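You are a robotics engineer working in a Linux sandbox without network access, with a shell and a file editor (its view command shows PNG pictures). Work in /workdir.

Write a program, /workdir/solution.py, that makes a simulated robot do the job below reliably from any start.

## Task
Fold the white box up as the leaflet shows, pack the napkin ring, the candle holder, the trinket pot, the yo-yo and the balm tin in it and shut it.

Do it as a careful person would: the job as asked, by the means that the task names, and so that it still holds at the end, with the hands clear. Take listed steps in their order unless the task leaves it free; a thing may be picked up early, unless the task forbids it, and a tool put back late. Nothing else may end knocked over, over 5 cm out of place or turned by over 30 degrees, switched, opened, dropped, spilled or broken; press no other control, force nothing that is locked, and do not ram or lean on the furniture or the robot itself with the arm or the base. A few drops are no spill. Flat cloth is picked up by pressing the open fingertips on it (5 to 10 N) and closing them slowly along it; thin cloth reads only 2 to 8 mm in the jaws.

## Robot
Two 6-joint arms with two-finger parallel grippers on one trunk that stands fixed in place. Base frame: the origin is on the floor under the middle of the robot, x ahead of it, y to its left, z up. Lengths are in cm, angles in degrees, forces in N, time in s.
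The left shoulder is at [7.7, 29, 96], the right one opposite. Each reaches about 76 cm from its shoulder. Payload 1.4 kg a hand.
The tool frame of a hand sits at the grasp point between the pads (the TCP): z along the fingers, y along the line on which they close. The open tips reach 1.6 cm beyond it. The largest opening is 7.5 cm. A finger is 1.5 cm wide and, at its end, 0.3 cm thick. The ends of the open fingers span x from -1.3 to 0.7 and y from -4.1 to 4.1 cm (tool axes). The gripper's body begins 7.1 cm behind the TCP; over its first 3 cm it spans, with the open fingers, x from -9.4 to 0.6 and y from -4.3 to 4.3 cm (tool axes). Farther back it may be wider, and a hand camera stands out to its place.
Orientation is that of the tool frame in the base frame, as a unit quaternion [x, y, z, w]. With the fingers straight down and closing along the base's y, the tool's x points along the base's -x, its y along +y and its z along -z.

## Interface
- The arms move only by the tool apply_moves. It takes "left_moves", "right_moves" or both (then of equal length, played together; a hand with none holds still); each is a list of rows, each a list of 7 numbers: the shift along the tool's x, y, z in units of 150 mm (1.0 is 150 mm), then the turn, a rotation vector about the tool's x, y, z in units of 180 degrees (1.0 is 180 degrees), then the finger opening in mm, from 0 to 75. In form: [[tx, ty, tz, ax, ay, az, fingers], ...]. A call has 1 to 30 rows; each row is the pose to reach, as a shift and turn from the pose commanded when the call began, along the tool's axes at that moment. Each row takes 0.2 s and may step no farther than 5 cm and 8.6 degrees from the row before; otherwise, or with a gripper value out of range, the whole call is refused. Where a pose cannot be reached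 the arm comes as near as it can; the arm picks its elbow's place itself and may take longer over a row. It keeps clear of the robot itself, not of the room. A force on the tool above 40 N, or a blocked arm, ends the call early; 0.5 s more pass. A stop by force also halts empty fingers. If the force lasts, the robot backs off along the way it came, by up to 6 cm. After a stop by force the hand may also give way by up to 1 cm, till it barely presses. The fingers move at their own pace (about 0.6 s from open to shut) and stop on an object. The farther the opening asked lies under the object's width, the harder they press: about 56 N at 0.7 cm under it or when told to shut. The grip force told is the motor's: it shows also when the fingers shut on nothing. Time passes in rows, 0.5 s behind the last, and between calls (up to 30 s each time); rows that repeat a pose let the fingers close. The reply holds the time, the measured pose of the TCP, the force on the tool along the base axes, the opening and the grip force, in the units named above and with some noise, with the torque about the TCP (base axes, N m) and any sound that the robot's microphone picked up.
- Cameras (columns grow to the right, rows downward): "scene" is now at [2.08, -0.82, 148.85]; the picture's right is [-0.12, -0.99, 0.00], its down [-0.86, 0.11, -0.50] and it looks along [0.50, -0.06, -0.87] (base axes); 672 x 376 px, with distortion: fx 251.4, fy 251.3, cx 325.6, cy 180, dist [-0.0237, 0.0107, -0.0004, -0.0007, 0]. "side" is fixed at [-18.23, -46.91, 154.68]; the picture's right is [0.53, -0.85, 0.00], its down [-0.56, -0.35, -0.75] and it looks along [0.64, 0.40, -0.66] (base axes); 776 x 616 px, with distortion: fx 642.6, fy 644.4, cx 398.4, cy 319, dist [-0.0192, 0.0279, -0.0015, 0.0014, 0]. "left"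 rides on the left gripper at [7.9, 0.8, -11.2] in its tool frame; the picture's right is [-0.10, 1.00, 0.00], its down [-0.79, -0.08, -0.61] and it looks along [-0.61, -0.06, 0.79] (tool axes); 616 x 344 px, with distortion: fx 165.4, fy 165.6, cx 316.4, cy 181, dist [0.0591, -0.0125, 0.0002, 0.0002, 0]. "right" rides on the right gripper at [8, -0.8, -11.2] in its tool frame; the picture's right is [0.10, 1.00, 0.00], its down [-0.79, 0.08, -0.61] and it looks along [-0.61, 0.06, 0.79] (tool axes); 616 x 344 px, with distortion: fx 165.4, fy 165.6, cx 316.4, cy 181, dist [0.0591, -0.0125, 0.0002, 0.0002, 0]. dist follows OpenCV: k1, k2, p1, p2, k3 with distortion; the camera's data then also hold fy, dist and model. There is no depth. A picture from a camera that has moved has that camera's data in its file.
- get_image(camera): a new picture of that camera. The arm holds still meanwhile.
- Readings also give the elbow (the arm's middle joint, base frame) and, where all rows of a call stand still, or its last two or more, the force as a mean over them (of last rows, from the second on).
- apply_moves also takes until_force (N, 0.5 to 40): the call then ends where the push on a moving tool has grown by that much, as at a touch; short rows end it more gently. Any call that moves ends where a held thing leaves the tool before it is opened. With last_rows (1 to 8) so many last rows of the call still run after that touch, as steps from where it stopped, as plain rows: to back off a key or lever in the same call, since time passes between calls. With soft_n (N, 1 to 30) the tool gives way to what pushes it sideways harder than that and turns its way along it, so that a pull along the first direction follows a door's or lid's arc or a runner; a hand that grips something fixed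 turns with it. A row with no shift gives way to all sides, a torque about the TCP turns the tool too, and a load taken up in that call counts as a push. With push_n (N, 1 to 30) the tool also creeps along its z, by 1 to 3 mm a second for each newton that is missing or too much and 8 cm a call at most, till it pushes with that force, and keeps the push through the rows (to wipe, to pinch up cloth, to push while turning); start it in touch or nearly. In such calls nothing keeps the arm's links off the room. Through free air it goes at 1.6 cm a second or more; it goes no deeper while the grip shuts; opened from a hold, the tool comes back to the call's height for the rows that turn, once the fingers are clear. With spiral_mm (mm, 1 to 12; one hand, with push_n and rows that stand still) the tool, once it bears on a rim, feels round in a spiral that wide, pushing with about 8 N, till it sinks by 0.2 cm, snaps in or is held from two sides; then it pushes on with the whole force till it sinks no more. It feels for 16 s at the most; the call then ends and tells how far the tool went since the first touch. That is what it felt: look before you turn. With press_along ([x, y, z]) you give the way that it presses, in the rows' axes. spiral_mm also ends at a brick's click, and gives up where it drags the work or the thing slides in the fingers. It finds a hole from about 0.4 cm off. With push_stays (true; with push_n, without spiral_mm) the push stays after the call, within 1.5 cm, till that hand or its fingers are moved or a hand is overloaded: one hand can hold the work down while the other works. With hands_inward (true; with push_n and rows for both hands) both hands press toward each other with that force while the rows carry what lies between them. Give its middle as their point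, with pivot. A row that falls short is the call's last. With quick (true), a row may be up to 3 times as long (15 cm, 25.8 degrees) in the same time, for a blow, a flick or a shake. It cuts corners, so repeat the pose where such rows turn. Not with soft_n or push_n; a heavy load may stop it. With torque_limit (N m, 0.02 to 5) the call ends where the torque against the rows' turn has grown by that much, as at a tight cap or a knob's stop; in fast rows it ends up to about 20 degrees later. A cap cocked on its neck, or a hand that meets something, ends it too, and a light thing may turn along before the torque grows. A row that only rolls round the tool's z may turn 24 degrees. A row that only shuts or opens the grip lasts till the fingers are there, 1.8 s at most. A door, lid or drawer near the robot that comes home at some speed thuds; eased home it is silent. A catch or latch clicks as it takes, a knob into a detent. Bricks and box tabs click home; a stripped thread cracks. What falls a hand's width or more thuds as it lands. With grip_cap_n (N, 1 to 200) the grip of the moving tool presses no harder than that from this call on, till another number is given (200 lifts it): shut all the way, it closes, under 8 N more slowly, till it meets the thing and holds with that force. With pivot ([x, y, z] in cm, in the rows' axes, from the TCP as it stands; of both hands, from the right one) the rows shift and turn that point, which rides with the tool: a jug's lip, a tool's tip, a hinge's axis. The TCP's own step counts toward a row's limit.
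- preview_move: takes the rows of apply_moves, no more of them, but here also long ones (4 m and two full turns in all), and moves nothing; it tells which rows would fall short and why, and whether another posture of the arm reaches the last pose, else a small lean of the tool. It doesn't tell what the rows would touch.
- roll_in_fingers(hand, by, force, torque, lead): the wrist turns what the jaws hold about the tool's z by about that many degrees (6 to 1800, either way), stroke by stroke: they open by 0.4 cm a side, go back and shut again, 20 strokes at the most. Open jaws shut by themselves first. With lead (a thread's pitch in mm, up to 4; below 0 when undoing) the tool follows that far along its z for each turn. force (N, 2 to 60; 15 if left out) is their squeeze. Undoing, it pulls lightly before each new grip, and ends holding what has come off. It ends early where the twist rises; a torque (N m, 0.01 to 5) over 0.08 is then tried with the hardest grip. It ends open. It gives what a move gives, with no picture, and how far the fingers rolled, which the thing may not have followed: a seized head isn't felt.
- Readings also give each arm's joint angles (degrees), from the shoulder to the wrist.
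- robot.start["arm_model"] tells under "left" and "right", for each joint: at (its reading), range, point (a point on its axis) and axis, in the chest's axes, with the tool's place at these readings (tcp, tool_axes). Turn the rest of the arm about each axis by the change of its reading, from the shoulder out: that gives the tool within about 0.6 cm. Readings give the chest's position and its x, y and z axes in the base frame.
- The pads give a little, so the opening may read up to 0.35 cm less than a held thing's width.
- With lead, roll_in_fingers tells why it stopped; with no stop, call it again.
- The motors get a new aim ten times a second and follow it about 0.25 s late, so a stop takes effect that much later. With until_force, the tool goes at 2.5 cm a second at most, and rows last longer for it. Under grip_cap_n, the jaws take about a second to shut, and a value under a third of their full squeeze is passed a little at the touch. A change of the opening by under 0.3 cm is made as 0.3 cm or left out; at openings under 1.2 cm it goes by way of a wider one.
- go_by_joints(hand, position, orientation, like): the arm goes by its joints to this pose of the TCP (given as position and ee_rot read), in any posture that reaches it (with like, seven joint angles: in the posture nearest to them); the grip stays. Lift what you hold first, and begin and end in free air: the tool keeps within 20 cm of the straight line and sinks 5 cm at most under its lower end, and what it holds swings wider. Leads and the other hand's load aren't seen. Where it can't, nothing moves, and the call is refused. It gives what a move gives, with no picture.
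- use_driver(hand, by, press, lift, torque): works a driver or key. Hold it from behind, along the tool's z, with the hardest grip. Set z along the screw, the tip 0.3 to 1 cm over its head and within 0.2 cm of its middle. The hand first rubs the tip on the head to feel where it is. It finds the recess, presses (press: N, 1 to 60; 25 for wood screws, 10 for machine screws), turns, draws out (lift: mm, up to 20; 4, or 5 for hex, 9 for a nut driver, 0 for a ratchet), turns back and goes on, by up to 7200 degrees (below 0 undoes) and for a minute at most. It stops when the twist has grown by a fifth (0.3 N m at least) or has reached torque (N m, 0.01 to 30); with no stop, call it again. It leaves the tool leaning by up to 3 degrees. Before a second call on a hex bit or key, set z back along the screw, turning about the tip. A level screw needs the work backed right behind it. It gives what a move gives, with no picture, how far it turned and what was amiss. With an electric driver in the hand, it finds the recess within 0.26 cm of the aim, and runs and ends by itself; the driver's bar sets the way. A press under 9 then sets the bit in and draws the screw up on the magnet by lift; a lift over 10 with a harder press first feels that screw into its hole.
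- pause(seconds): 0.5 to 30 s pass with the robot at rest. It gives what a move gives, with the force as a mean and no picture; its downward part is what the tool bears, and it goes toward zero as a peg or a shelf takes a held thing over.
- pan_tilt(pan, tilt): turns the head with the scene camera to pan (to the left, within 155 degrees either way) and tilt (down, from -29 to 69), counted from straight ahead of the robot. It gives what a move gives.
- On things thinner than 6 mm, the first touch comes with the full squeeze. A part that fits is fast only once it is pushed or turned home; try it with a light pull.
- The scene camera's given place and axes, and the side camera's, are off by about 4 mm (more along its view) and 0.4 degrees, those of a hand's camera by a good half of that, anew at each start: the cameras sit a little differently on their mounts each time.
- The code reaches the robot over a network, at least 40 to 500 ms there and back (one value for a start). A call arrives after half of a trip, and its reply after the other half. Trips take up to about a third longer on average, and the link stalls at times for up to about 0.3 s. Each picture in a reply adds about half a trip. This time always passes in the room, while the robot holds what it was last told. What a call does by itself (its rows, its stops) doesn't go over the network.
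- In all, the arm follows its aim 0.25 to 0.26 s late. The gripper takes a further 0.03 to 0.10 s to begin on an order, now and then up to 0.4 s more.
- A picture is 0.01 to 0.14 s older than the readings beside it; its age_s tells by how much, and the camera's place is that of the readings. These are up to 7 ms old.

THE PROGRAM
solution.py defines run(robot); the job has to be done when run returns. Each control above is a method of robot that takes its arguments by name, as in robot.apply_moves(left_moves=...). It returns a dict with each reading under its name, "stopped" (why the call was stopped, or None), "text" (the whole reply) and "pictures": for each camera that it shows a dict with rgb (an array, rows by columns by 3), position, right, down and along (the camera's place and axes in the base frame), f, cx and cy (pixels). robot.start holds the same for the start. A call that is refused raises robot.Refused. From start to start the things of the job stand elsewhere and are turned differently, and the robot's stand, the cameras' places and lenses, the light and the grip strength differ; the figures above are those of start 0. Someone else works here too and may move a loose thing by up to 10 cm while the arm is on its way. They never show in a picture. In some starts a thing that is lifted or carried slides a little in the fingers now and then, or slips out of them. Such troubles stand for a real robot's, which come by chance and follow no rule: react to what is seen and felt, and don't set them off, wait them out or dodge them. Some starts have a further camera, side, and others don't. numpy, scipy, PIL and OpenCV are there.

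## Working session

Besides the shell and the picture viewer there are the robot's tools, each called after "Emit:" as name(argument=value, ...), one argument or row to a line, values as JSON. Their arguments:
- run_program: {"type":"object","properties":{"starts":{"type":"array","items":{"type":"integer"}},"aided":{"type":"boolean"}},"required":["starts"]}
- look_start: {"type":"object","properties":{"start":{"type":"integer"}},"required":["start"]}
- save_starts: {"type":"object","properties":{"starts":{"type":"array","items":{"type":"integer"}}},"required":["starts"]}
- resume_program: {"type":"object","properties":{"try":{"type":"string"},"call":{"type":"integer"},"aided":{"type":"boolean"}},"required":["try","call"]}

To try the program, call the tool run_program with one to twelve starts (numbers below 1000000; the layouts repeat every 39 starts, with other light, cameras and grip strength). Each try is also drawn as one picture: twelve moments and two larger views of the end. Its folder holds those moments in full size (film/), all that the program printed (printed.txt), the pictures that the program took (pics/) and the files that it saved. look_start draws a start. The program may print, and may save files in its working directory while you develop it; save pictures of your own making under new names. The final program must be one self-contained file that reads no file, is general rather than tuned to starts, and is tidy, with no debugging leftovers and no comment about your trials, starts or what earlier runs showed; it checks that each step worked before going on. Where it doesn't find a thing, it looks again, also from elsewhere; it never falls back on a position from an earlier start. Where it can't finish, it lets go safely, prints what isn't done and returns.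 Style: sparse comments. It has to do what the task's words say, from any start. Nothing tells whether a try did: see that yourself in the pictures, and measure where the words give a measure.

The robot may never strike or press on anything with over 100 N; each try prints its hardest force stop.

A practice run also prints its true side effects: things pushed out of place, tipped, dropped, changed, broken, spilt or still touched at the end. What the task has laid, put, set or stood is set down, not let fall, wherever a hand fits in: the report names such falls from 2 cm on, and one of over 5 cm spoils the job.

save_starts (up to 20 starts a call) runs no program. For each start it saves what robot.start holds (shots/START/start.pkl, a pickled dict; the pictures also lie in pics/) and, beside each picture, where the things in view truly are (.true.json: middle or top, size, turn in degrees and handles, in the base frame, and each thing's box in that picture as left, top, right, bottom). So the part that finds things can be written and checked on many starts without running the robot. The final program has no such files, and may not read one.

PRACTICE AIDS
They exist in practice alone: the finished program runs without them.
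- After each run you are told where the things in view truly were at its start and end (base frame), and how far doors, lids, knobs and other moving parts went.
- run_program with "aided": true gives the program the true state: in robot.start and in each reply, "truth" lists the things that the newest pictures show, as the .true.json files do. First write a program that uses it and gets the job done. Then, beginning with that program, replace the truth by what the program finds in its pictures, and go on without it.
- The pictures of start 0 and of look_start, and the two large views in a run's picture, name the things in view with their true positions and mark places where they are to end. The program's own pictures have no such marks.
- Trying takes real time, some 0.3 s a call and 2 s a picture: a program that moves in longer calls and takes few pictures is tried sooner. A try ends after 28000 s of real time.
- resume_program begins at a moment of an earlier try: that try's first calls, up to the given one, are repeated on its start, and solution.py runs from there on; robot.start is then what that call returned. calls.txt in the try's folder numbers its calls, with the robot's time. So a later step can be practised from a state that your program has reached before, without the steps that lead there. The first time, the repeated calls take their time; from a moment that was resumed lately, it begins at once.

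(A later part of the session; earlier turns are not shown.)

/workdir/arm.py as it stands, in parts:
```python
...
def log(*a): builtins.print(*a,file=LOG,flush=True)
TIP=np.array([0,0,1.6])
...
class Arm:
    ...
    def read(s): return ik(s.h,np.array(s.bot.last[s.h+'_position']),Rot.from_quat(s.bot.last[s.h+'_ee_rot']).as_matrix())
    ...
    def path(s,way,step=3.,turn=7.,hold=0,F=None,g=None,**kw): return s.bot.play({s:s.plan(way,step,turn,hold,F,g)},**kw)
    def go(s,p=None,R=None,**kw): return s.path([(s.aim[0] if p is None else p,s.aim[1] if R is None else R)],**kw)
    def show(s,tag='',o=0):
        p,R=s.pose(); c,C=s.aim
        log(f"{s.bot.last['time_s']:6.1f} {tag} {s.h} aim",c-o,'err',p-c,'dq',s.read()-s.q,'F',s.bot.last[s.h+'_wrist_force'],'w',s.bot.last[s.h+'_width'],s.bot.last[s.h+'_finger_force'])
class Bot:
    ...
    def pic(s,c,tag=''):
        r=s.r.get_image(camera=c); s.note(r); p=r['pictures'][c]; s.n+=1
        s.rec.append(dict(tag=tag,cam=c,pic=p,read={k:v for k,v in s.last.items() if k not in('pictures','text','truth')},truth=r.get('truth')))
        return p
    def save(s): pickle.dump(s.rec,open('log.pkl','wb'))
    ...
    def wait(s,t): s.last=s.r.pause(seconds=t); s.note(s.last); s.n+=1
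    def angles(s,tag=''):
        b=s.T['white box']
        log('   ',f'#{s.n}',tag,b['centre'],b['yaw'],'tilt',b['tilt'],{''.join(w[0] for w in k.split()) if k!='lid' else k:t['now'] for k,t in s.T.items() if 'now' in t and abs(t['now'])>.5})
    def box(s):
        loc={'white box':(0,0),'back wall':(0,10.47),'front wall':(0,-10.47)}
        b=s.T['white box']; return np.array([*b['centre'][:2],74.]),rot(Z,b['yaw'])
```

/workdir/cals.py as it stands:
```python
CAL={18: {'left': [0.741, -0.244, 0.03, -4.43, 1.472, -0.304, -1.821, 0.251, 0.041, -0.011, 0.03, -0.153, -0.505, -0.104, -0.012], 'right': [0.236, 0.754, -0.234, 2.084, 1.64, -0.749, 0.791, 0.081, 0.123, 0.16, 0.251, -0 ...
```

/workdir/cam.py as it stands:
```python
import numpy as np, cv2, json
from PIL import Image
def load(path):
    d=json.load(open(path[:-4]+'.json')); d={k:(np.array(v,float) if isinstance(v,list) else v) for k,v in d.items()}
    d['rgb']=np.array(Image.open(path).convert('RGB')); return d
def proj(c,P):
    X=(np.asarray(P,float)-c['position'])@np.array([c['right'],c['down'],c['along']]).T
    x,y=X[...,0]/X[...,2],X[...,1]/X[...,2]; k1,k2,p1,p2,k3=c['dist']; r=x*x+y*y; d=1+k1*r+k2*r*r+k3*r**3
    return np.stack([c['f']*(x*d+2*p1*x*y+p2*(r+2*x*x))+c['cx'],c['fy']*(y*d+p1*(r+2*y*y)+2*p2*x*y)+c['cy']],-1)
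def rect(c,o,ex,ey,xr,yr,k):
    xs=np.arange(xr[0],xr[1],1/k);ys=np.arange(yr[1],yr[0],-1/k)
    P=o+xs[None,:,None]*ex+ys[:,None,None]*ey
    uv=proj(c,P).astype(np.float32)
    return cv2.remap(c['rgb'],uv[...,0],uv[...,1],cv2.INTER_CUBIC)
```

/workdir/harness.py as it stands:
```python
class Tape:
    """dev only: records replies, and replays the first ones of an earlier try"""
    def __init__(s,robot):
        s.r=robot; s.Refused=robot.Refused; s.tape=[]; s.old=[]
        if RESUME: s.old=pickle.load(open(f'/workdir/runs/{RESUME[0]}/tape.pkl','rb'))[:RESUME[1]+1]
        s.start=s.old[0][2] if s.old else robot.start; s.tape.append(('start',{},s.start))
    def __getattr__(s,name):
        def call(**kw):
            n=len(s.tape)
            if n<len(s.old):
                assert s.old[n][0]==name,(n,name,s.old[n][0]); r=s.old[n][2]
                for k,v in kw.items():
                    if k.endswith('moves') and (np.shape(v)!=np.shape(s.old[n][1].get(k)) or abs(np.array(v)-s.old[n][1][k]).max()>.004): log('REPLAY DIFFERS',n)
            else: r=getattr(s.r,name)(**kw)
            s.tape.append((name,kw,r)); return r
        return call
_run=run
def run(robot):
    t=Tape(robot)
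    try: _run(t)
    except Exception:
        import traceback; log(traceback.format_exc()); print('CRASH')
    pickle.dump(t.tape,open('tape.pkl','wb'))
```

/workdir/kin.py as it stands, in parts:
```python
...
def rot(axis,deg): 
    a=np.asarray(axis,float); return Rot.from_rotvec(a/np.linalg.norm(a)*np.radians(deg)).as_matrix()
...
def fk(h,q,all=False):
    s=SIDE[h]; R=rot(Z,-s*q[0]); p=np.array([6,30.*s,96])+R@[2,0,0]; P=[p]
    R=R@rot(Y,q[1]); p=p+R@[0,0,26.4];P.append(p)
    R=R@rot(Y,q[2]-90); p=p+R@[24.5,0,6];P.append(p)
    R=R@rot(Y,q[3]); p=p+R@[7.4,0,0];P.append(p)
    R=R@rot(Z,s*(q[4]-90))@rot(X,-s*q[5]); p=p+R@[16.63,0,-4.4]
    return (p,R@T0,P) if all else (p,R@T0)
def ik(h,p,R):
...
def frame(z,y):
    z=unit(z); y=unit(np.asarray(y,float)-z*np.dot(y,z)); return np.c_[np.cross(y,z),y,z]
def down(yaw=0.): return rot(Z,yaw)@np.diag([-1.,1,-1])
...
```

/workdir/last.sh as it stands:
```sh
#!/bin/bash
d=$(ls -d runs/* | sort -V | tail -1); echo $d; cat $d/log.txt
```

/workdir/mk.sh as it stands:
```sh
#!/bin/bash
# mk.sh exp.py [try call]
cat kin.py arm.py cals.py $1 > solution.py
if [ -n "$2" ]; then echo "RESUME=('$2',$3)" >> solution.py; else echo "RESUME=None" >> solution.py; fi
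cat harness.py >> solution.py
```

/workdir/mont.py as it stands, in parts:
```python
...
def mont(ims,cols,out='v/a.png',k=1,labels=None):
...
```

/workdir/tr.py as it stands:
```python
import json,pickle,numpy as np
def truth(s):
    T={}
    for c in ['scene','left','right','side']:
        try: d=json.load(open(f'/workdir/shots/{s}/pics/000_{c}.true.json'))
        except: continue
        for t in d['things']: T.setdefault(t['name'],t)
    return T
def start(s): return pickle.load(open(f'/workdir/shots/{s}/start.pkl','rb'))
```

View /workdir/v/a.png

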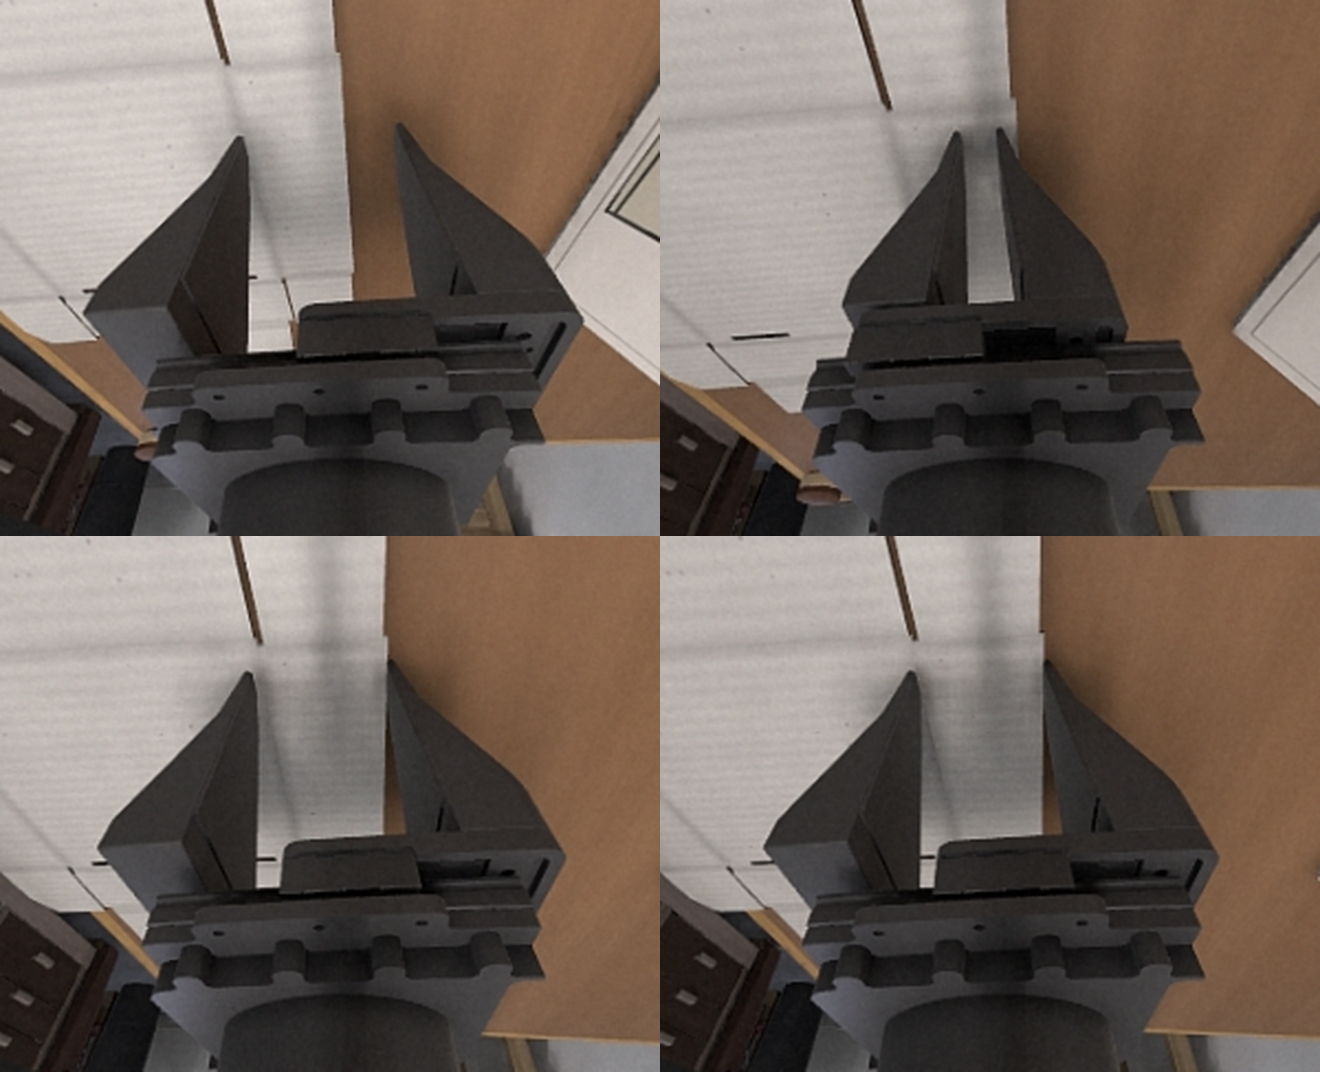

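```bash
cd /workdir && cat > an7.py <<'E'
exec(open('kin.py').read())
import pickle,cv2
from cam import *; from mont import *; from cals import CAL
L=[e for e in pickle.load(open('runs/010_start18/log.pkl','rb')) if e['cam']=='side']
ims=[]
for e in L[:3:2]:
    r=e['read']; q=ik('left',np.array(r['left_position']),Rot.from_quat(r['left_ee_rot']).as_matrix()); c=CAL[18]['left']
    p,R,P=fk('left',q+c[:6],True); p=p+c[6:9]; cam=e['pic']; u=proj(cam,p+R@[-2,0,-9]).astype(int); k=4
    im=cv2.resize(cam['rgb'][u[1]-110:u[1]+90,u[0]-90:u[0]+90],None,fx=k,fy=k,interpolation=cv2.INTER_CUBIC); im=(255*(im/255.)**.6).astype(np.uint8)
    f=lambda v:tuple(((proj(cam,p+R@np.array(v,float))-[u[0]-90,u[1]-110]+.5)*k).astype(int).tolist())
    for v in [(0,0,1.6),(7.9,.8,-11.2),(-4.4,0,-16.63),(-4.4,0,-7.1)]: cv2.circle(im,f(v),3,(255,0,0),-1)
    ims.append(im)
mont(ims,2)
E
python3 an7.py
```

```text
(no output)
```

View /workdir/v/a.png

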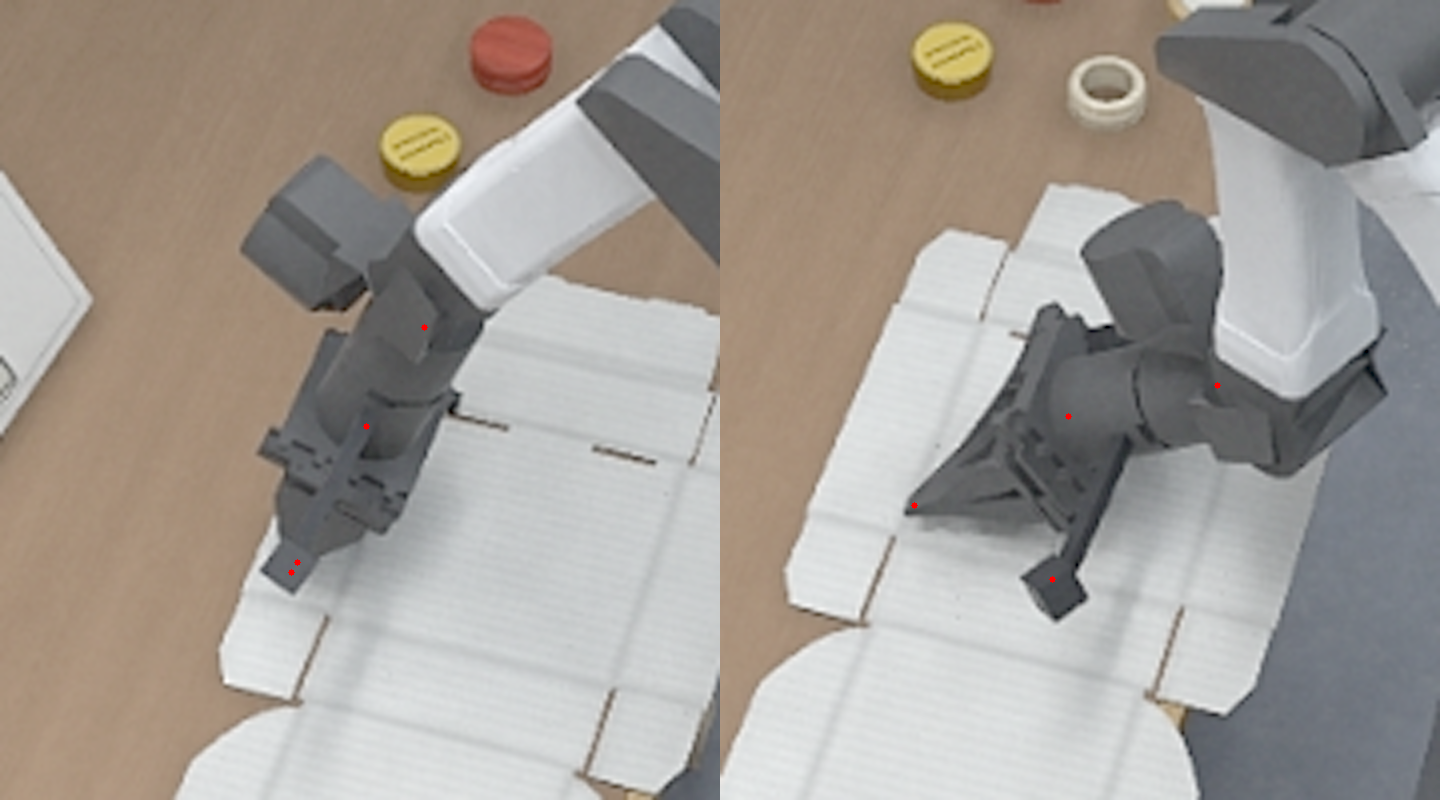

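```bash
cd /workdir && cat > e7.py <<'E'
def run(robot):
    b=Bot(robot,CAL[18]); L,R=b.L,b.R; c=np.array([43.16,14.33,74.0])
    def fin(x,z,lam):
        A=rot(Y,-lam)@down(-90); return c+[x,5,z]+A@Y*3.75,A
    L.path([fin(-14,8,10)],g=75,hold=1)
    RR=rot(Z,55)@rot(Y,-38)@down(0)
    R.path([(c+[2,-20,14],RR),(c+[3,-5,4],RR),(c+[3,-5,1.5],RR)],hold=1,g=0)
    R.go(c+[3,-5,.7],step=.4); R.go(F=[0,0,-16],hold=4); R.show('',c); b.angles()
    for lam,N in [(10,4),(10,8),(10,13),(20,8),(4,8)]:
        c,_=b.box(); log('TRY',lam,N)
        L.at=TIP-Y*3.75
        L.path([fin(-13.5,5,lam),fin(-13.5,1.2,lam)],hold=1); L.show('',c)
        L.path([fin(-13.5,0,lam)],step=.4,F=[0,0,-2],hold=1); L.show('',c)
        L.path([fin(-12.77,0,lam)],step=.2,F=[N,0,-2],hold=3); L.show('',c); b.pic('left'); b.angles()
        ok=True
        for a in [5,10,15,20,30,40,50,60]:
            A=rot(Y,a); p=A@[-5.12,0,-.15]
            L.path([fin(-7.65+p[0],.15+p[2],lam)],step=.2,F=A@[N,0,1.5],hold=1); L.show(a,c); b.angles(); log(b.last['left_torque'])
            if a in(10,30): b.pic('left')
            if a>=15 and b.T['left side']['now']<2: ok=False; break
        if ok: break
        L.path([fin(-12,5,lam)],F=[0,0,0])
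    L.path([fin(-11.5,5.5,lam)],step=.5,F=[0,0,0]); b.angles('released'); b.wait(3); b.angles('later')
    b.pic('side')
    b.save()
E
./mk.sh e7.py && python3 dry.py 18
```

```text
dry ok, t= 73 
```

Emit:
run_program(
  starts=[18],
  aided=true,
)

```text
start 18: the program ran to its end; ended at 84 s after 52 calls; force stops 0; side effects: gift box is still touched; picture: runs/011_start18/film.png
truly, at the start (base frame, cm): white box middle [43.2, 14.3, 74.1], turned 0.0 degrees; napkin ring middle [43.9, -11.1, 75.0], turned 19.0 degrees; white box inside top [43.2, 14.5, 74.3], turned 0.0 degrees; candle holder middle [39.9, -19.8, 75.0], turned 83.0 degrees; trinket pot middle [32.2, -21.1, 75.1], turned 50.0 degrees; yo-yo middle [50.5, -20.5, 75.1], turned 174.0 degrees; balm tin middle [53.4, -11.1, 74.9], turned 50.0 degrees; white box left front ear middle [32.9, 3.9, 74.1], turned to -0.0 degrees (shut 90.0, open 0.0); white box left side middle [33.0, 14.4, 74.1], turned to -0.0 degrees (shut 90.0, open 0.0); white box front wall middle [43.1, 3.8, 74.1], turned to -0.0 degrees (shut 90.0, open 0.0); white box wall top middle [43.1, 1.0, 74.1], turned to -0.0 degrees (shut 90.0, open 0.0); white box inner wall middle [43.1, -1.9, 74.1], turned to -0.0 degrees (shut 90.0, open 0.0); white box left back ear middle [33.0, 24.8, 74.1], turned to 0.0 degrees (shut 90.0, open 0.0); white box back wall middle [43.2, 24.8, 74.1], turned to -0.0 degrees (shut 90.0, open 0.0); white box right front ear middle [53.3, 3.8, 74.1], turned to -0.0 degrees (shut 90.0, open 0.0); white box right side middle [53.4, 14.3, 74.1], turned to -0.0 degrees (shut 90.0, open 0.0)
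truly, at the end (base frame, cm): white box middle [43.7, 14.7, 74.1], turned -2.0 degrees; napkin ring middle [43.9, -11.1, 75.0], turned 19.0 degrees; white box inside top [43.7, 14.8, 74.3], turned -2.0 degrees; trinket pot middle [32.2, -21.1, 75.1], turned 50.0 degrees; yo-yo middle [50.5, -20.5, 75.1], turned 174.0 degrees; balm tin middle [53.4, -11.1, 74.9], turned 50.0 degrees; white box front wall middle [43.3, 4.2, 74.2], turned to 0.0 degrees (shut 90.0, open 0.0); white box wall top middle [43.2, 1.3, 74.2], turned to -0.0 degrees (shut 90.0, open 0.0); white box left side middle [33.5, 15.0, 74.2], turned to 1.1 degrees (shut 90.0, open 0.0); white box right front ear middle [53.5, 3.8, 74.2], turned to 0.0 degrees (shut 90.0, open 0.0); white box left back ear middle [33.8, 25.4, 74.2], turned to 0.0 degrees (shut 90.0, open 0.0); white box right side middle [53.9, 14.3, 74.1], turned to 0.0 degrees (shut 90.0, open 0.0); white box inner wall middle [43.1, -1.5, 74.2], turned to -0.0 degrees (shut 90.0, open 0.0); white box back wall middle [44.0, 25.1, 74.1], turned to 0.0 degrees (shut 90.0, open 0.0); white box left front ear middle [33.1, 4.5, 74.2], turned to 0.0 degrees (shut 90.0, open 0.0); white box left lid wing middle [35.2, 35.7, 74.2], turned to 0.0 degrees (shut 90.0, open 0.0)
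truly, parts that move: white box left front ear turns from 90 (shut) to 0 (open) degrees: -0 at the start, -0 to -0 on the way, 0 at the end; white box left side turns from 90 (shut) to 0 (open) degrees: -0 at the start, -0 to 1.2 on the way, 1.1 at the end; white box front wall turns from 90 (shut) to 0 (open) degrees: -0 at the start, -0 to -0 on the way, 0 at the end; white box wall top turns from 90 (shut) to 0 (open) degrees: -0 at the start, -0 to -0 on the way, -0 at the end; white box inner wall turns from 90 (shut) to 0 (open) degrees: -0 at the start, -0 to -0 on the way, -0 at the end; white box left back ear turns from 90 (shut) to 0 (open) degrees: 0 at the start, 0 to 0 on the way, 0 at the end; white box back wall turns from 90 (shut) to 0 (open) degrees: -0 at the start, -0 to -0 on the way, 0 at the end; white box right front ear turns from 90 (shut) to 0 (open) degrees: -0 at the start, -0 to -0 on the way, 0 at the end
```

```bash
cd /workdir && ./last.sh | cut -c1-170
```

```text
runs/011_start18
  12.7  right aim [ 3.  -5.   0.7] err [-0.33 -0.3  -0.58] dq [0.03 0.39 0.31 0.24 0.13 0.27] F [-2.8, -2.5, 20.6] w 0.0 40.7
    #4  [43.2, 14.3, 74.1] 0.0 tilt 0 {}
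TRY 10 4
  14.5  left aim [-9.81  5.    1.85] err [-0.5   0.06 -0.07] dq [ 0.33 -0.5   1.   -0.27 -0.06  0.2 ] F [0.9, -0.4, 1.5] w 7.49 0.0
  16.5  left aim [-9.81  5.    0.65] err [-0.2   0.04 -0.04] dq [ 0.06 -0.18  0.4  -0.12 -0.11  0.01] F [-1.5, -0.8, 2.5] w 7.49 0.0
  18.7  left aim [-9.08  5.    0.65] err [ 0.11 -0.09  0.03] dq [-0.04  0.28 -0.68  0.66 -0.14 -0.09] F [-5.5, 1.1, 1.1] w 7.49 0.1
    #8  [43.2, 14.4, 74.1] 0.0 tilt 0 {}
  20.9 5 left aim [-9.07  5.    1.1 ] err [ 0.82 -0.33  0.24] dq [-0.12  0.06 -0.73 -0.7   0.1  -0.47] F [-0.2, -0.2, -2.3] w 7.49 0.0
    #9  [43.2, 14.4, 74.1] 0.0 tilt 0 {}
[-0.03, 0.05, 0.03]
  22.6 10 left aim [-9.03  5.    1.54] err [ 0.98 -0.41  0.3 ] dq [-0.17 -0.12 -0.56 -1.29  0.05 -0.54] F [0.8, -0.8, -2.0] w 7.49 0.1
    #10  [43.2, 14.4, 74.1] 0.0 tilt 0 {}
[-0.06, -0.02, 0.03]
  24.8 15 left aim [-8.94  5.    1.98] err [ 1.07 -0.38  0.4 ] dq [-0.28 -0.16 -0.78 -1.03  0.04 -0.65] F [0.3, -0.7, -2.5] w 7.49 0.1
    #12  [43.2, 14.4, 74.1] 0.0 tilt 0 {}
[-0.06, -0.03, 0.03]
TRY 10 8
  27.9  left aim [-9.81  5.    1.85] err [-0.29 -0.23 -0.11] dq [ 0.51  0.12  0.09  0.08 -0.14  0.63] F [0.0, 0.7, 2.6] w 7.49 0.1
  29.8  left aim [-9.81  5.    0.65] err [-0.36 -0.05 -0.17] dq [ 0.3   0.03  0.46 -0.22 -0.15  0.57] F [0.7, -0.4, 4.5] w 7.49 0.0
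  32.0  left aim [-9.08  5.    0.65] err [ 0.46 -0.11  0.13] dq [-0.21  0.14 -0.63 -0.02 -0.   -0.45] F [-3.8, -0.6, -0.6] w 7.49 0.6
    #17  [43.4, 14.5, 74.1] -1.0 tilt 0 {}
  34.1 5 left aim [-9.07  5.    1.1 ] err [ 1.82 -0.42  0.69] dq [-0.13 -0.4  -0.69 -2.47  1.37 -0.96] F [0.6, 0.2, -3.1] w 7.49 0.1
    #18  [43.4, 14.5, 74.1] -1.0 tilt 0 {}
[-0.05, 0.02, 0.04]
  35.8 10 left aim [-9.03  5.    1.54] err [ 1.87 -0.49  0.59] dq [-0.03 -0.21 -0.56 -3.03  1.43 -0.96] F [-0.6, 0.2, -3.8] w 7.49 0.1
    #19  [43.4, 14.5, 74.1] -1.0 tilt 0 {}
[-0.1, -0.03, 0.04]
  37.9 15 left aim [-8.94  5.    1.98] err [ 1.91 -0.56  0.54] dq [ 0.06  0.08 -0.87 -2.9   1.48 -0.78] F [1.3, -0.7, -3.7] w 7.49 0.0
    #21  [43.4, 14.5, 74.1] -1.0 tilt 0 {}
[-0.08, 0.02, 0.05]
TRY 10 13
  40.8  left aim [-9.81  5.    1.85] err [-0.16  0.15 -0.1 ] dq [-0.21  0.06  0.14  0.19 -0.24 -0.26] F [0.3, 0.1, 3.7] w 7.49 0.1
  42.7  left aim [-9.81  5.    0.65] err [-0.15 -0.   -0.08] dq [-0.01  0.09  0.03  0.17 -0.26 -0.05] F [-0.6, 0.8, 3.0] w 7.49 0.0
  44.9  left aim [-9.08  5.    0.65] err [ 2.77 -0.49  0.94] dq [-0.27 -0.16 -1.26 -3.68  2.33 -1.4 ] F [2.1, -1.7, -0.2] w 7.49 0.0
    #26  [43.5, 14.5, 74.1] -1.0 tilt 0 {}
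  47.1 5 left aim [-9.07  5.    1.1 ] err [ 3.17 -0.67  1.1 ] dq [-0.3  -0.36 -1.12 -4.73  2.33 -1.82] F [0.2, -0.2, -2.5] w 7.49 0.0
    #27  [43.5, 14.5, 74.1] -1.0 tilt 0 {}
[-0.07, -0.06, 0.05]
  48.8 10 left aim [-9.03  5.    1.54] err [ 3.14 -0.65  1.03] dq [-0.31 -0.27 -1.02 -4.92  2.32 -1.82] F [0.2, -0.1, -2.5] w 7.49 0.1
    #28  [43.5, 14.5, 74.1] -1.0 tilt 0 {}
[-0.03, -0.04, 0.01]
  51.0 15 left aim [-8.94  5.    1.98] err [ 3.06 -0.67  0.88] dq [-0.2  -0.1  -0.78 -5.31  2.33 -1.8 ] F [0.7, 0.5, -2.9] w 7.49 0.1
    #30  [43.5, 14.5, 74.1] -1.0 tilt 0 {}
[-0.08, -0.01, 0.05]
TRY 20 8
  54.0  left aim [-9.98  5.    2.48] err [-0.22  0.06  0.02] dq [-0.04 -0.21 -0.07  0.82 -0.3  -0.07] F [-0.5, 0.5, 2.9] w 7.49 0.1
  55.9  left aim [-9.98  5.    1.28] err [-0.28  0.07 -0.16] dq [ 0.04  0.15  0.04  0.47 -0.26  0.01] F [0.5, -0.3, 4.1] w 7.49 0.1
  58.1  left aim [-9.25  5.    1.28] err [ 1.32 -0.45  0.54] dq [-0.04  0.2  -1.09 -1.4   0.96 -0.55] F [-1.5, 2.7, 1.5] w 7.49 0.0
    #35  [43.5, 14.6, 74.1] -1.0 tilt 0 {}
  60.3 5 left aim [-9.24  5.    1.73] err [ 1.78 -0.55  0.9 ] dq [-0.12 -0.35 -0.74 -2.66  1.27 -1.05] F [1.3, -0.6, -3.5] w 7.49 0.1
    #36  [43.5, 14.6, 74.1] -1.0 tilt 0 {}
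[-0.06, -0.02, 0.02]
  62.0 10 left aim [-9.19  5.    2.17] err [ 1.72 -0.6   0.82] dq [-0.05 -0.23 -0.65 -2.83  1.16 -1.04] F [1.1, 0.5, -2.6] w 7.49 0.1
    #37  [43.5, 14.6, 74.1] -1.0 tilt 0 {}
[-0.03, -0.01, 0.03]
  64.2 15 left aim [-9.11  5.    2.61] err [ 1.86 -0.54  0.93] dq [-0.22 -0.3  -0.82 -2.74  1.24 -1.  ] F [-0.8, -0.2, -1.4] w 7.49 0.1
    #39  [43.5, 14.6, 74.1] -1.0 tilt 0 {}
[-0.07, 0.0, 0.01]
TRY 4 8
  67.4  left aim [-9.76  5.    1.46] err [-0.27  0.05  0.02] dq [ 0.08 -0.3   0.42  0.11 -0.11 -0.01] F [-1.4, 1.0, 1.9] w 7.49 0.1
  69.3  left aim [-9.76  5.    0.26] err [-0.1  -0.01 -0.13] dq [ 0.08  0.16  0.15 -0.23 -0.03  0.07] F [0.1, 0.0, 1.9] w 7.49 0.1
  71.5  left aim [-9.03  5.    0.26] err [ 0.31 -0.1   0.05] dq [-0.08  0.12 -0.38 -0.11 -0.01 -0.42] F [-6.7, 1.5, 1.1] w 7.49 0.0
    #44  [43.6, 14.6, 74.1] -1.0 tilt 0 {'ls': 1.2}
  73.7 5 left aim [-9.02  5.    0.71] err [ 1.66 -0.29  0.34] dq [-0.21  0.01 -0.78 -2.14  1.08 -1.22] F [1.7, -1.2, -2.8] w 7.49 0.1
    #45  [43.7, 14.7, 74.1] -2.0 tilt 0 {'ls': 1.1}
[-0.04, 0.1, 0.01]
  75.3 10 left aim [-8.98  5.    1.15] err [ 2.02 -0.43  0.44] dq [-0.2  -0.19 -0.65 -3.08  1.22 -1.23] F [-0.3, -0.7, -3.1] w 7.49 0.0
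    #46  [43.7, 14.7, 74.1] -2.0 tilt 0 {'ls': 1.1}
[-0.09, -0.01, 0.05]
  77.5 15 left aim [-8.89  5.    1.59] err [ 2.08 -0.51  0.45] dq [-0.17 -0.05 -0.94 -2.9   1.11 -1.36] F [3.0, -1.0, -2.6] w 7.49 0.1
    #48  [43.7, 14.7, 74.1] -2.0 tilt 0 {'ls': 1.1}
[-0.03, 0.02, 0.03]
    #50 released [43.7, 14.7, 74.1] -2.0 tilt 0 {'ls': 1.1}
    #51 later [43.7, 14.7, 74.1] -2.0 tilt 0 {'ls': 1.1}
```

```bash
cd /workdir && cat > e8.py <<'E'
def run(robot):
    b=Bot(robot,CAL[18]); L,R=b.L,b.R
    def pinch(name,at,out,length,inset,cap,P,angles,flip=1):
        c,B=b.box(); out=B@np.array(out,float); ax=np.cross(out,Z); R0=frame(-Z,out*flip); piv=c+B@np.array([*at,.3])-out*inset
        log('TRY',name,inset,cap,P)
        def pose(th,w,dz=0):
            A=rot(ax,th); return piv+Z*dz+A@out*w/2,A@R0
        w=min(7.5,length+inset+.6)
        L.at=TIP; L.path([pose(-3,w,4),pose(-3,w,1)],g=w*10,hold=2,grip_cap_n=cap)
        L.trim=L.trim+.6*(L.q-L.read())*[1,1,1,0,0,0]
        L.path([pose(-3,w,0)],step=.4); L.go(F=[0,0,-P],hold=3); L.show('press',c)
        L.path([pose(-3,length+inset,0)],g=0,hold=8); L.show('shut',c); b.pic('left')
        w=b.last['left_width']; L.at=TIP-flip*Y*w/2; top=0
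        for th in angles:
            L.path([pose(th,w)],turn=2.5,hold=1); w=b.last['left_width']; a=b.T[name]['now']; log(th,'->',a,'w',w,b.last['left_finger_force'],b.last['left_wrist_force'],b.last['left_torque'])
            if a<top-3 or w<length-.8: break
            top=a
        b.pic('left')
        L.go(g=75,F=[0,0,0],hold=3); b.angles('open')
        L.path([pose(th,7.5,3)]); b.angles('up'); L.trim*=0
        return top
    L.go(L.aim[0]-Z*6)
    pinch('left front ear',(-9.8,-7.57),-Y,6.08,.8,5,14,(2,7,12,17,25,35,45),-1); b.wait(3); b.angles('later'); L.go(L.aim[0]+Z*6)
    for cap,P in((4,14),(8,18),(12,24)):
        if pinch('left side',(-7.65,3),-X,5.12,1.6,cap,P,(0,3,6,9,12,16,20,25,30),-1)>30: break
    b.pic('side')
    b.save()
E
./mk.sh e8.py && python3 dry.py 18
```

```text
dry ok, t= 51 
```

Emit:
run_program(
  starts=[18],
  aided=true,
)

```text
start 18: the program ran to its end; ended at 91 s after 56 calls; force stops 0; side effects: none; picture: runs/012_start18/film.png
truly, at the start (base frame, cm): white box middle [43.2, 14.3, 74.1], turned 0.0 degrees; napkin ring middle [43.9, -11.1, 75.0], turned 19.0 degrees; white box inside top [43.2, 14.5, 74.3], turned 0.0 degrees; candle holder middle [39.9, -19.8, 75.0], turned 83.0 degrees; trinket pot middle [32.2, -21.1, 75.1], turned 50.0 degrees; yo-yo middle [50.5, -20.5, 75.1], turned 174.0 degrees; balm tin middle [53.4, -11.1, 74.9], turned 50.0 degrees; white box left front ear middle [32.9, 3.9, 74.1], turned to -0.0 degrees (shut 90.0, open 0.0); white box left side middle [33.0, 14.4, 74.1], turned to -0.0 degrees (shut 90.0, open 0.0); white box front wall middle [43.1, 3.8, 74.1], turned to -0.0 degrees (shut 90.0, open 0.0); white box wall top middle [43.1, 1.0,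 74.1], turned to -0.0 degrees (shut 90.0, open 0.0); white box inner wall middle [43.1, -1.9, 74.1], turned to -0.0 degrees (shut 90.0, open 0.0); white box left back ear middle [33.0, 24.8, 74.1], turned to 0.0 degrees (shut 90.0, open 0.0); white box back wall middle [43.2, 24.8, 74.1], turned to -0.0 degrees (shut 90.0, open 0.0); white box right front ear middle [53.3, 3.8, 74.1], turned to -0.0 degrees (shut 90.0, open 0.0); white box right side middle [53.4, 14.3, 74.1], turned to -0.0 degrees (shut 90.0, open 0.0)
truly, at the end (base frame, cm): white box middle [44.0, 14.9, 74.1], turned 0.0 degrees; napkin ring middle [43.9, -11.1, 75.0], turned 19.0 degrees; white box inside top [44.0, 15.1, 74.3], turned 0.0 degrees; candle holder middle [39.9, -19.8, 75.0], turned 83.0 degrees; trinket pot middle [32.2, -21.1, 75.1], turned 50.0 degrees; yo-yo middle [50.5, -20.5, 75.1], turned 174.0 degrees; balm tin middle [53.4, -11.1, 74.9], turned 50.0 degrees; white box left side middle [33.8, 14.9, 74.3], turned to 3.7 degrees (shut 90.0, open 0.0); white box left back ear middle [33.7, 25.3, 74.3], turned to 0.1 degrees (shut 90.0, open 0.0); white box left front ear middle [33.9, 4.6, 75.3], turned to 20.2 degrees (shut 90.0, open 0.0); white box back wall middle [43.9, 25.4, 74.2], turned to 0.0 degrees (shut 90.0, open 0.0); white box front wall middle [44.1, 4.5, 74.2], turned to 0.1 degrees (shut 90.0, open 0.0); white box left lid wing middle [34.7, 35.6, 74.2], turned to 0.0 degrees (shut 90.0, open 0.0); white box wall top middle [44.1, 1.6, 74.2], turned to -0.0 degrees (shut 90.0, open 0.0); white box right side middle [54.2, 15.0, 74.2], turned to 0.1 degrees (shut 90.0, open 0.0); white box lid middle [43.9, 35.4, 74.2], turned to -0.0 degrees (shut 90.0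, open 0.0)
truly, parts that move: white box left front ear turns from 90 (shut) to 0 (open) degrees: -0 at the start, -0 to 48 on the way, 20.2 at the end; white box left side turns from 90 (shut) to 0 (open) degrees: -0 at the start, -0.1 to 18 on the way, 3.7 at the end; white box front wall turns from 90 (shut) to 0 (open) degrees: -0 at the start, -0 to 0.2 on the way, 0.1 at the end; white box wall top turns from 90 (shut) to 0 (open) degrees: -0 at the start, -0 to -0 on the way, -0 at the end; white box inner wall turns from 90 (shut) to 0 (open) degrees: -0 at the start, -0 to -0 on the way, -0 at the end; white box left back ear turns from 90 (shut) to 0 (open) degrees: 0 at the start, 0 to 0.1 on the way, 0.1 at the end; white box back wall turns from 90 (shut) to 0 (open) degrees: -0 at the start, -0.1 to 0.1 on the way, 0 at the end; white box right front ear turns from 90 (shut) to 0 (open) degrees: -0 at the start, -0 to 0.1 on the way, 0.1 at the end
```

```bash
cd /workdir && ./last.sh | cut -c1-170
```

```text
runs/012_start18
TRY left front ear 0.8 5 14
   6.5 press left aim [ -9.8 -10.5   0.1] err [-0.13 -0.04 -0.1 ] dq [-0.02  0.16  0.03 -0.01 -0.39  0.07] F [-4.3, 3.7, 13.2] w 7.49 0.0
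   9.2 shut left aim [ -9.8  -10.21   0.12] err [ 0.04 -0.13 -0.08] dq [-0.01 -0.1   0.34 -0.64 -0.2   0.32] F [2.3, -3.7, 7.7] w 6.12 4.6
2 -> 5.8 w 5.74 3.1 [-1.5, -2.8, 7.8] [0.19, -0.04, 0.03]
7 -> 11.1 w 5.46 8.0 [0.2, -2.6, 7.9] [0.2, -0.12, 0.05]
12 -> 16.3 w 5.46 7.2 [3.2, -5.0, 7.5] [0.32, -0.04, 0.05]
17 -> 21.3 w 5.46 7.1 [1.9, -4.8, 6.4] [0.24, -0.05, 0.07]
25 -> 28.5 w 5.46 6.1 [0.0, -4.5, 5.0] [0.17, -0.05, 0.1]
35 -> 38.0 w 5.42 6.0 [-1.0, -2.8, 9.0] [0.15, 0.02, 0.06]
45 -> 47.9 w 5.42 5.7 [-0.6, -0.6, 14.3] [0.27, -0.04, 0.04]
    #15 open [43.3, 14.9, 74.2] 0.0 tilt 0 {'lfe': 20.3}
    #16 up [43.3, 14.9, 74.2] 0.0 tilt 0 {'lfe': 20.3}
    #17 later [43.3, 14.9, 74.2] 0.0 tilt 0 {'lfe': 20.3}
TRY left side 1.6 4 14
  38.9 press left aim [-9.7   3.    0.11] err [-0.18 -0.1  -0.15] dq [ 0.25  0.28  0.01  0.05 -0.13 -0.11] F [-0.2, -0.3, 14.3] w 7.17 0.0
  41.6 shut left aim [-9.41  3.    0.12] err [-0.46  0.02 -0.18] dq [ 0.05  0.45 -0.26  1.   -0.59 -0.01] F [-5.4, -0.9, 10.4] w 6.09 5.8
0 -> 4.5 w 6.09 4.6 [-4.2, -0.7, 12.3] [-0.04, -0.6, -0.1]
3 -> 8.0 w 6.05 5.0 [-5.0, 0.8, 9.2] [-0.02, -0.53, -0.11]
6 -> 10.4 w 6.05 3.8 [-4.7, 1.3, 8.2] [0.06, -0.51, 0.0]
9 -> 0.0 w 4.69 0.1 [-2.4, 0.0, 8.1] [0.05, -0.21, 0.01]
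    #29 open [43.0, 15.0, 74.1] 0.0 tilt 0 {'lfe': 20.3}
    #30 up [43.1, 15.0, 74.1] 0.0 tilt 0 {'lfe': 20.3}
TRY left side 1.6 8 18
  56.3 press left aim [-9.7   3.    0.11] err [-0.24  0.02 -0.18] dq [ 0.07  0.61 -0.48  0.82 -0.21  0.03] F [-0.2, 0.4, 18.1] w 7.49 0.0
  59.0 shut left aim [-9.41  3.    0.12] err [-0.47  0.09 -0.24] dq [ 0.24  0.69 -0.36  1.07 -0.07  0.12] F [-0.9, -0.1, 13.0] w 6.33 7.2
0 -> 4.0 w 6.33 6.4 [-4.1, -0.1, 14.9] [-0.02, -0.76, -0.11]
3 -> 8.2 w 6.3 5.4 [-5.1, 0.5, 11.1] [0.02, -0.59, -0.11]
6 -> 0.1 w 4.62 0.1 [-2.6, 1.9, 11.9] [-0.05, -0.4, 0.0]
    #40 open [43.3, 14.9, 74.1] 0.0 tilt 0 {'lfe': 20.2}
    #41 up [43.3, 14.9, 74.1] 0.0 tilt 0 {'lfe': 20.2}
TRY left side 1.6 12 24
  73.0 press left aim [-9.7   3.    0.11] err [-0.23  0.03 -0.22] dq [-0.14  0.37 -0.04  0.23 -0.54 -0.19] F [3.2, -1.3, 19.5] w 7.46 0.0
  75.7 shut left aim [-9.41  3.    0.12] err [-0.44  0.12 -0.24] dq [-0.07  0.4   0.03  0.62 -0.51 -0.12] F [0.0, -1.8, 16.8] w 6.12 9.6
0 -> 4.5 w 6.12 8.2 [-4.9, -1.2, 18.3] [0.01, -0.93, -0.01]
3 -> 7.9 w 6.12 7.5 [-4.6, 0.5, 17.0] [-0.06, -0.85, -0.05]
6 -> 11.0 w 5.84 8.4 [-2.0, -0.7, 17.9] [-0.07, -0.77, -0.03]
9 -> 14.9 w 5.81 7.1 [-5.0, -2.0, 17.9] [-0.05, -0.95, -0.12]
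12 -> 18.0 w 5.53 6.9 [-3.1, -1.5, 14.7] [0.0, -0.72, 0.0]
16 -> 3.7 w 3.43 0.0 [-1.9, 0.8, 11.3] [0.03, -0.31, -0.01]
    #54 open [43.9, 14.9, 74.1] 0.0 tilt 0 {'lfe': 20.2, 'ls': 3.7}
    #55 up [44.0, 14.9, 74.1] 0.0 tilt 0 {'lfe': 20.2, 'ls': 3.7}
```

```bash
cd /workdir
cat > lay.py <<'E'
import numpy as np,cv2,tr
from cam import *; from mont import *
ims=[]
for s in range(39):
    S=tr.start(s); T=tr.truth(s); k=3.2
    out=[]
    c=S['pictures']['side']
    im=rect(c,np.array([0,0,74.]),np.array([0,-1.,0]),np.array([1.,0,0]),(-70,45),(5,95),k).copy()
    f=lambda x,y:(int((70-y)*k),int((95-x)*k))
    for x in (20,40,60,80): cv2.line(im,f(x,70),f(x,-45),(0,255,255),1)
    cv2.line(im,f(5,0),f(95,0),(0,255,255),1)
    cv2.circle(im,f(*T['white box']['centre'][:2]),3,(255,0,0),-1)
    ims.append(im)
mont(ims[:20],5,'v/a.png',labels=range(20)); mont(ims[20:],5,'v/b.png',labels=range(20,39))
E
python3 lay.py
```

```text
(no output)
```

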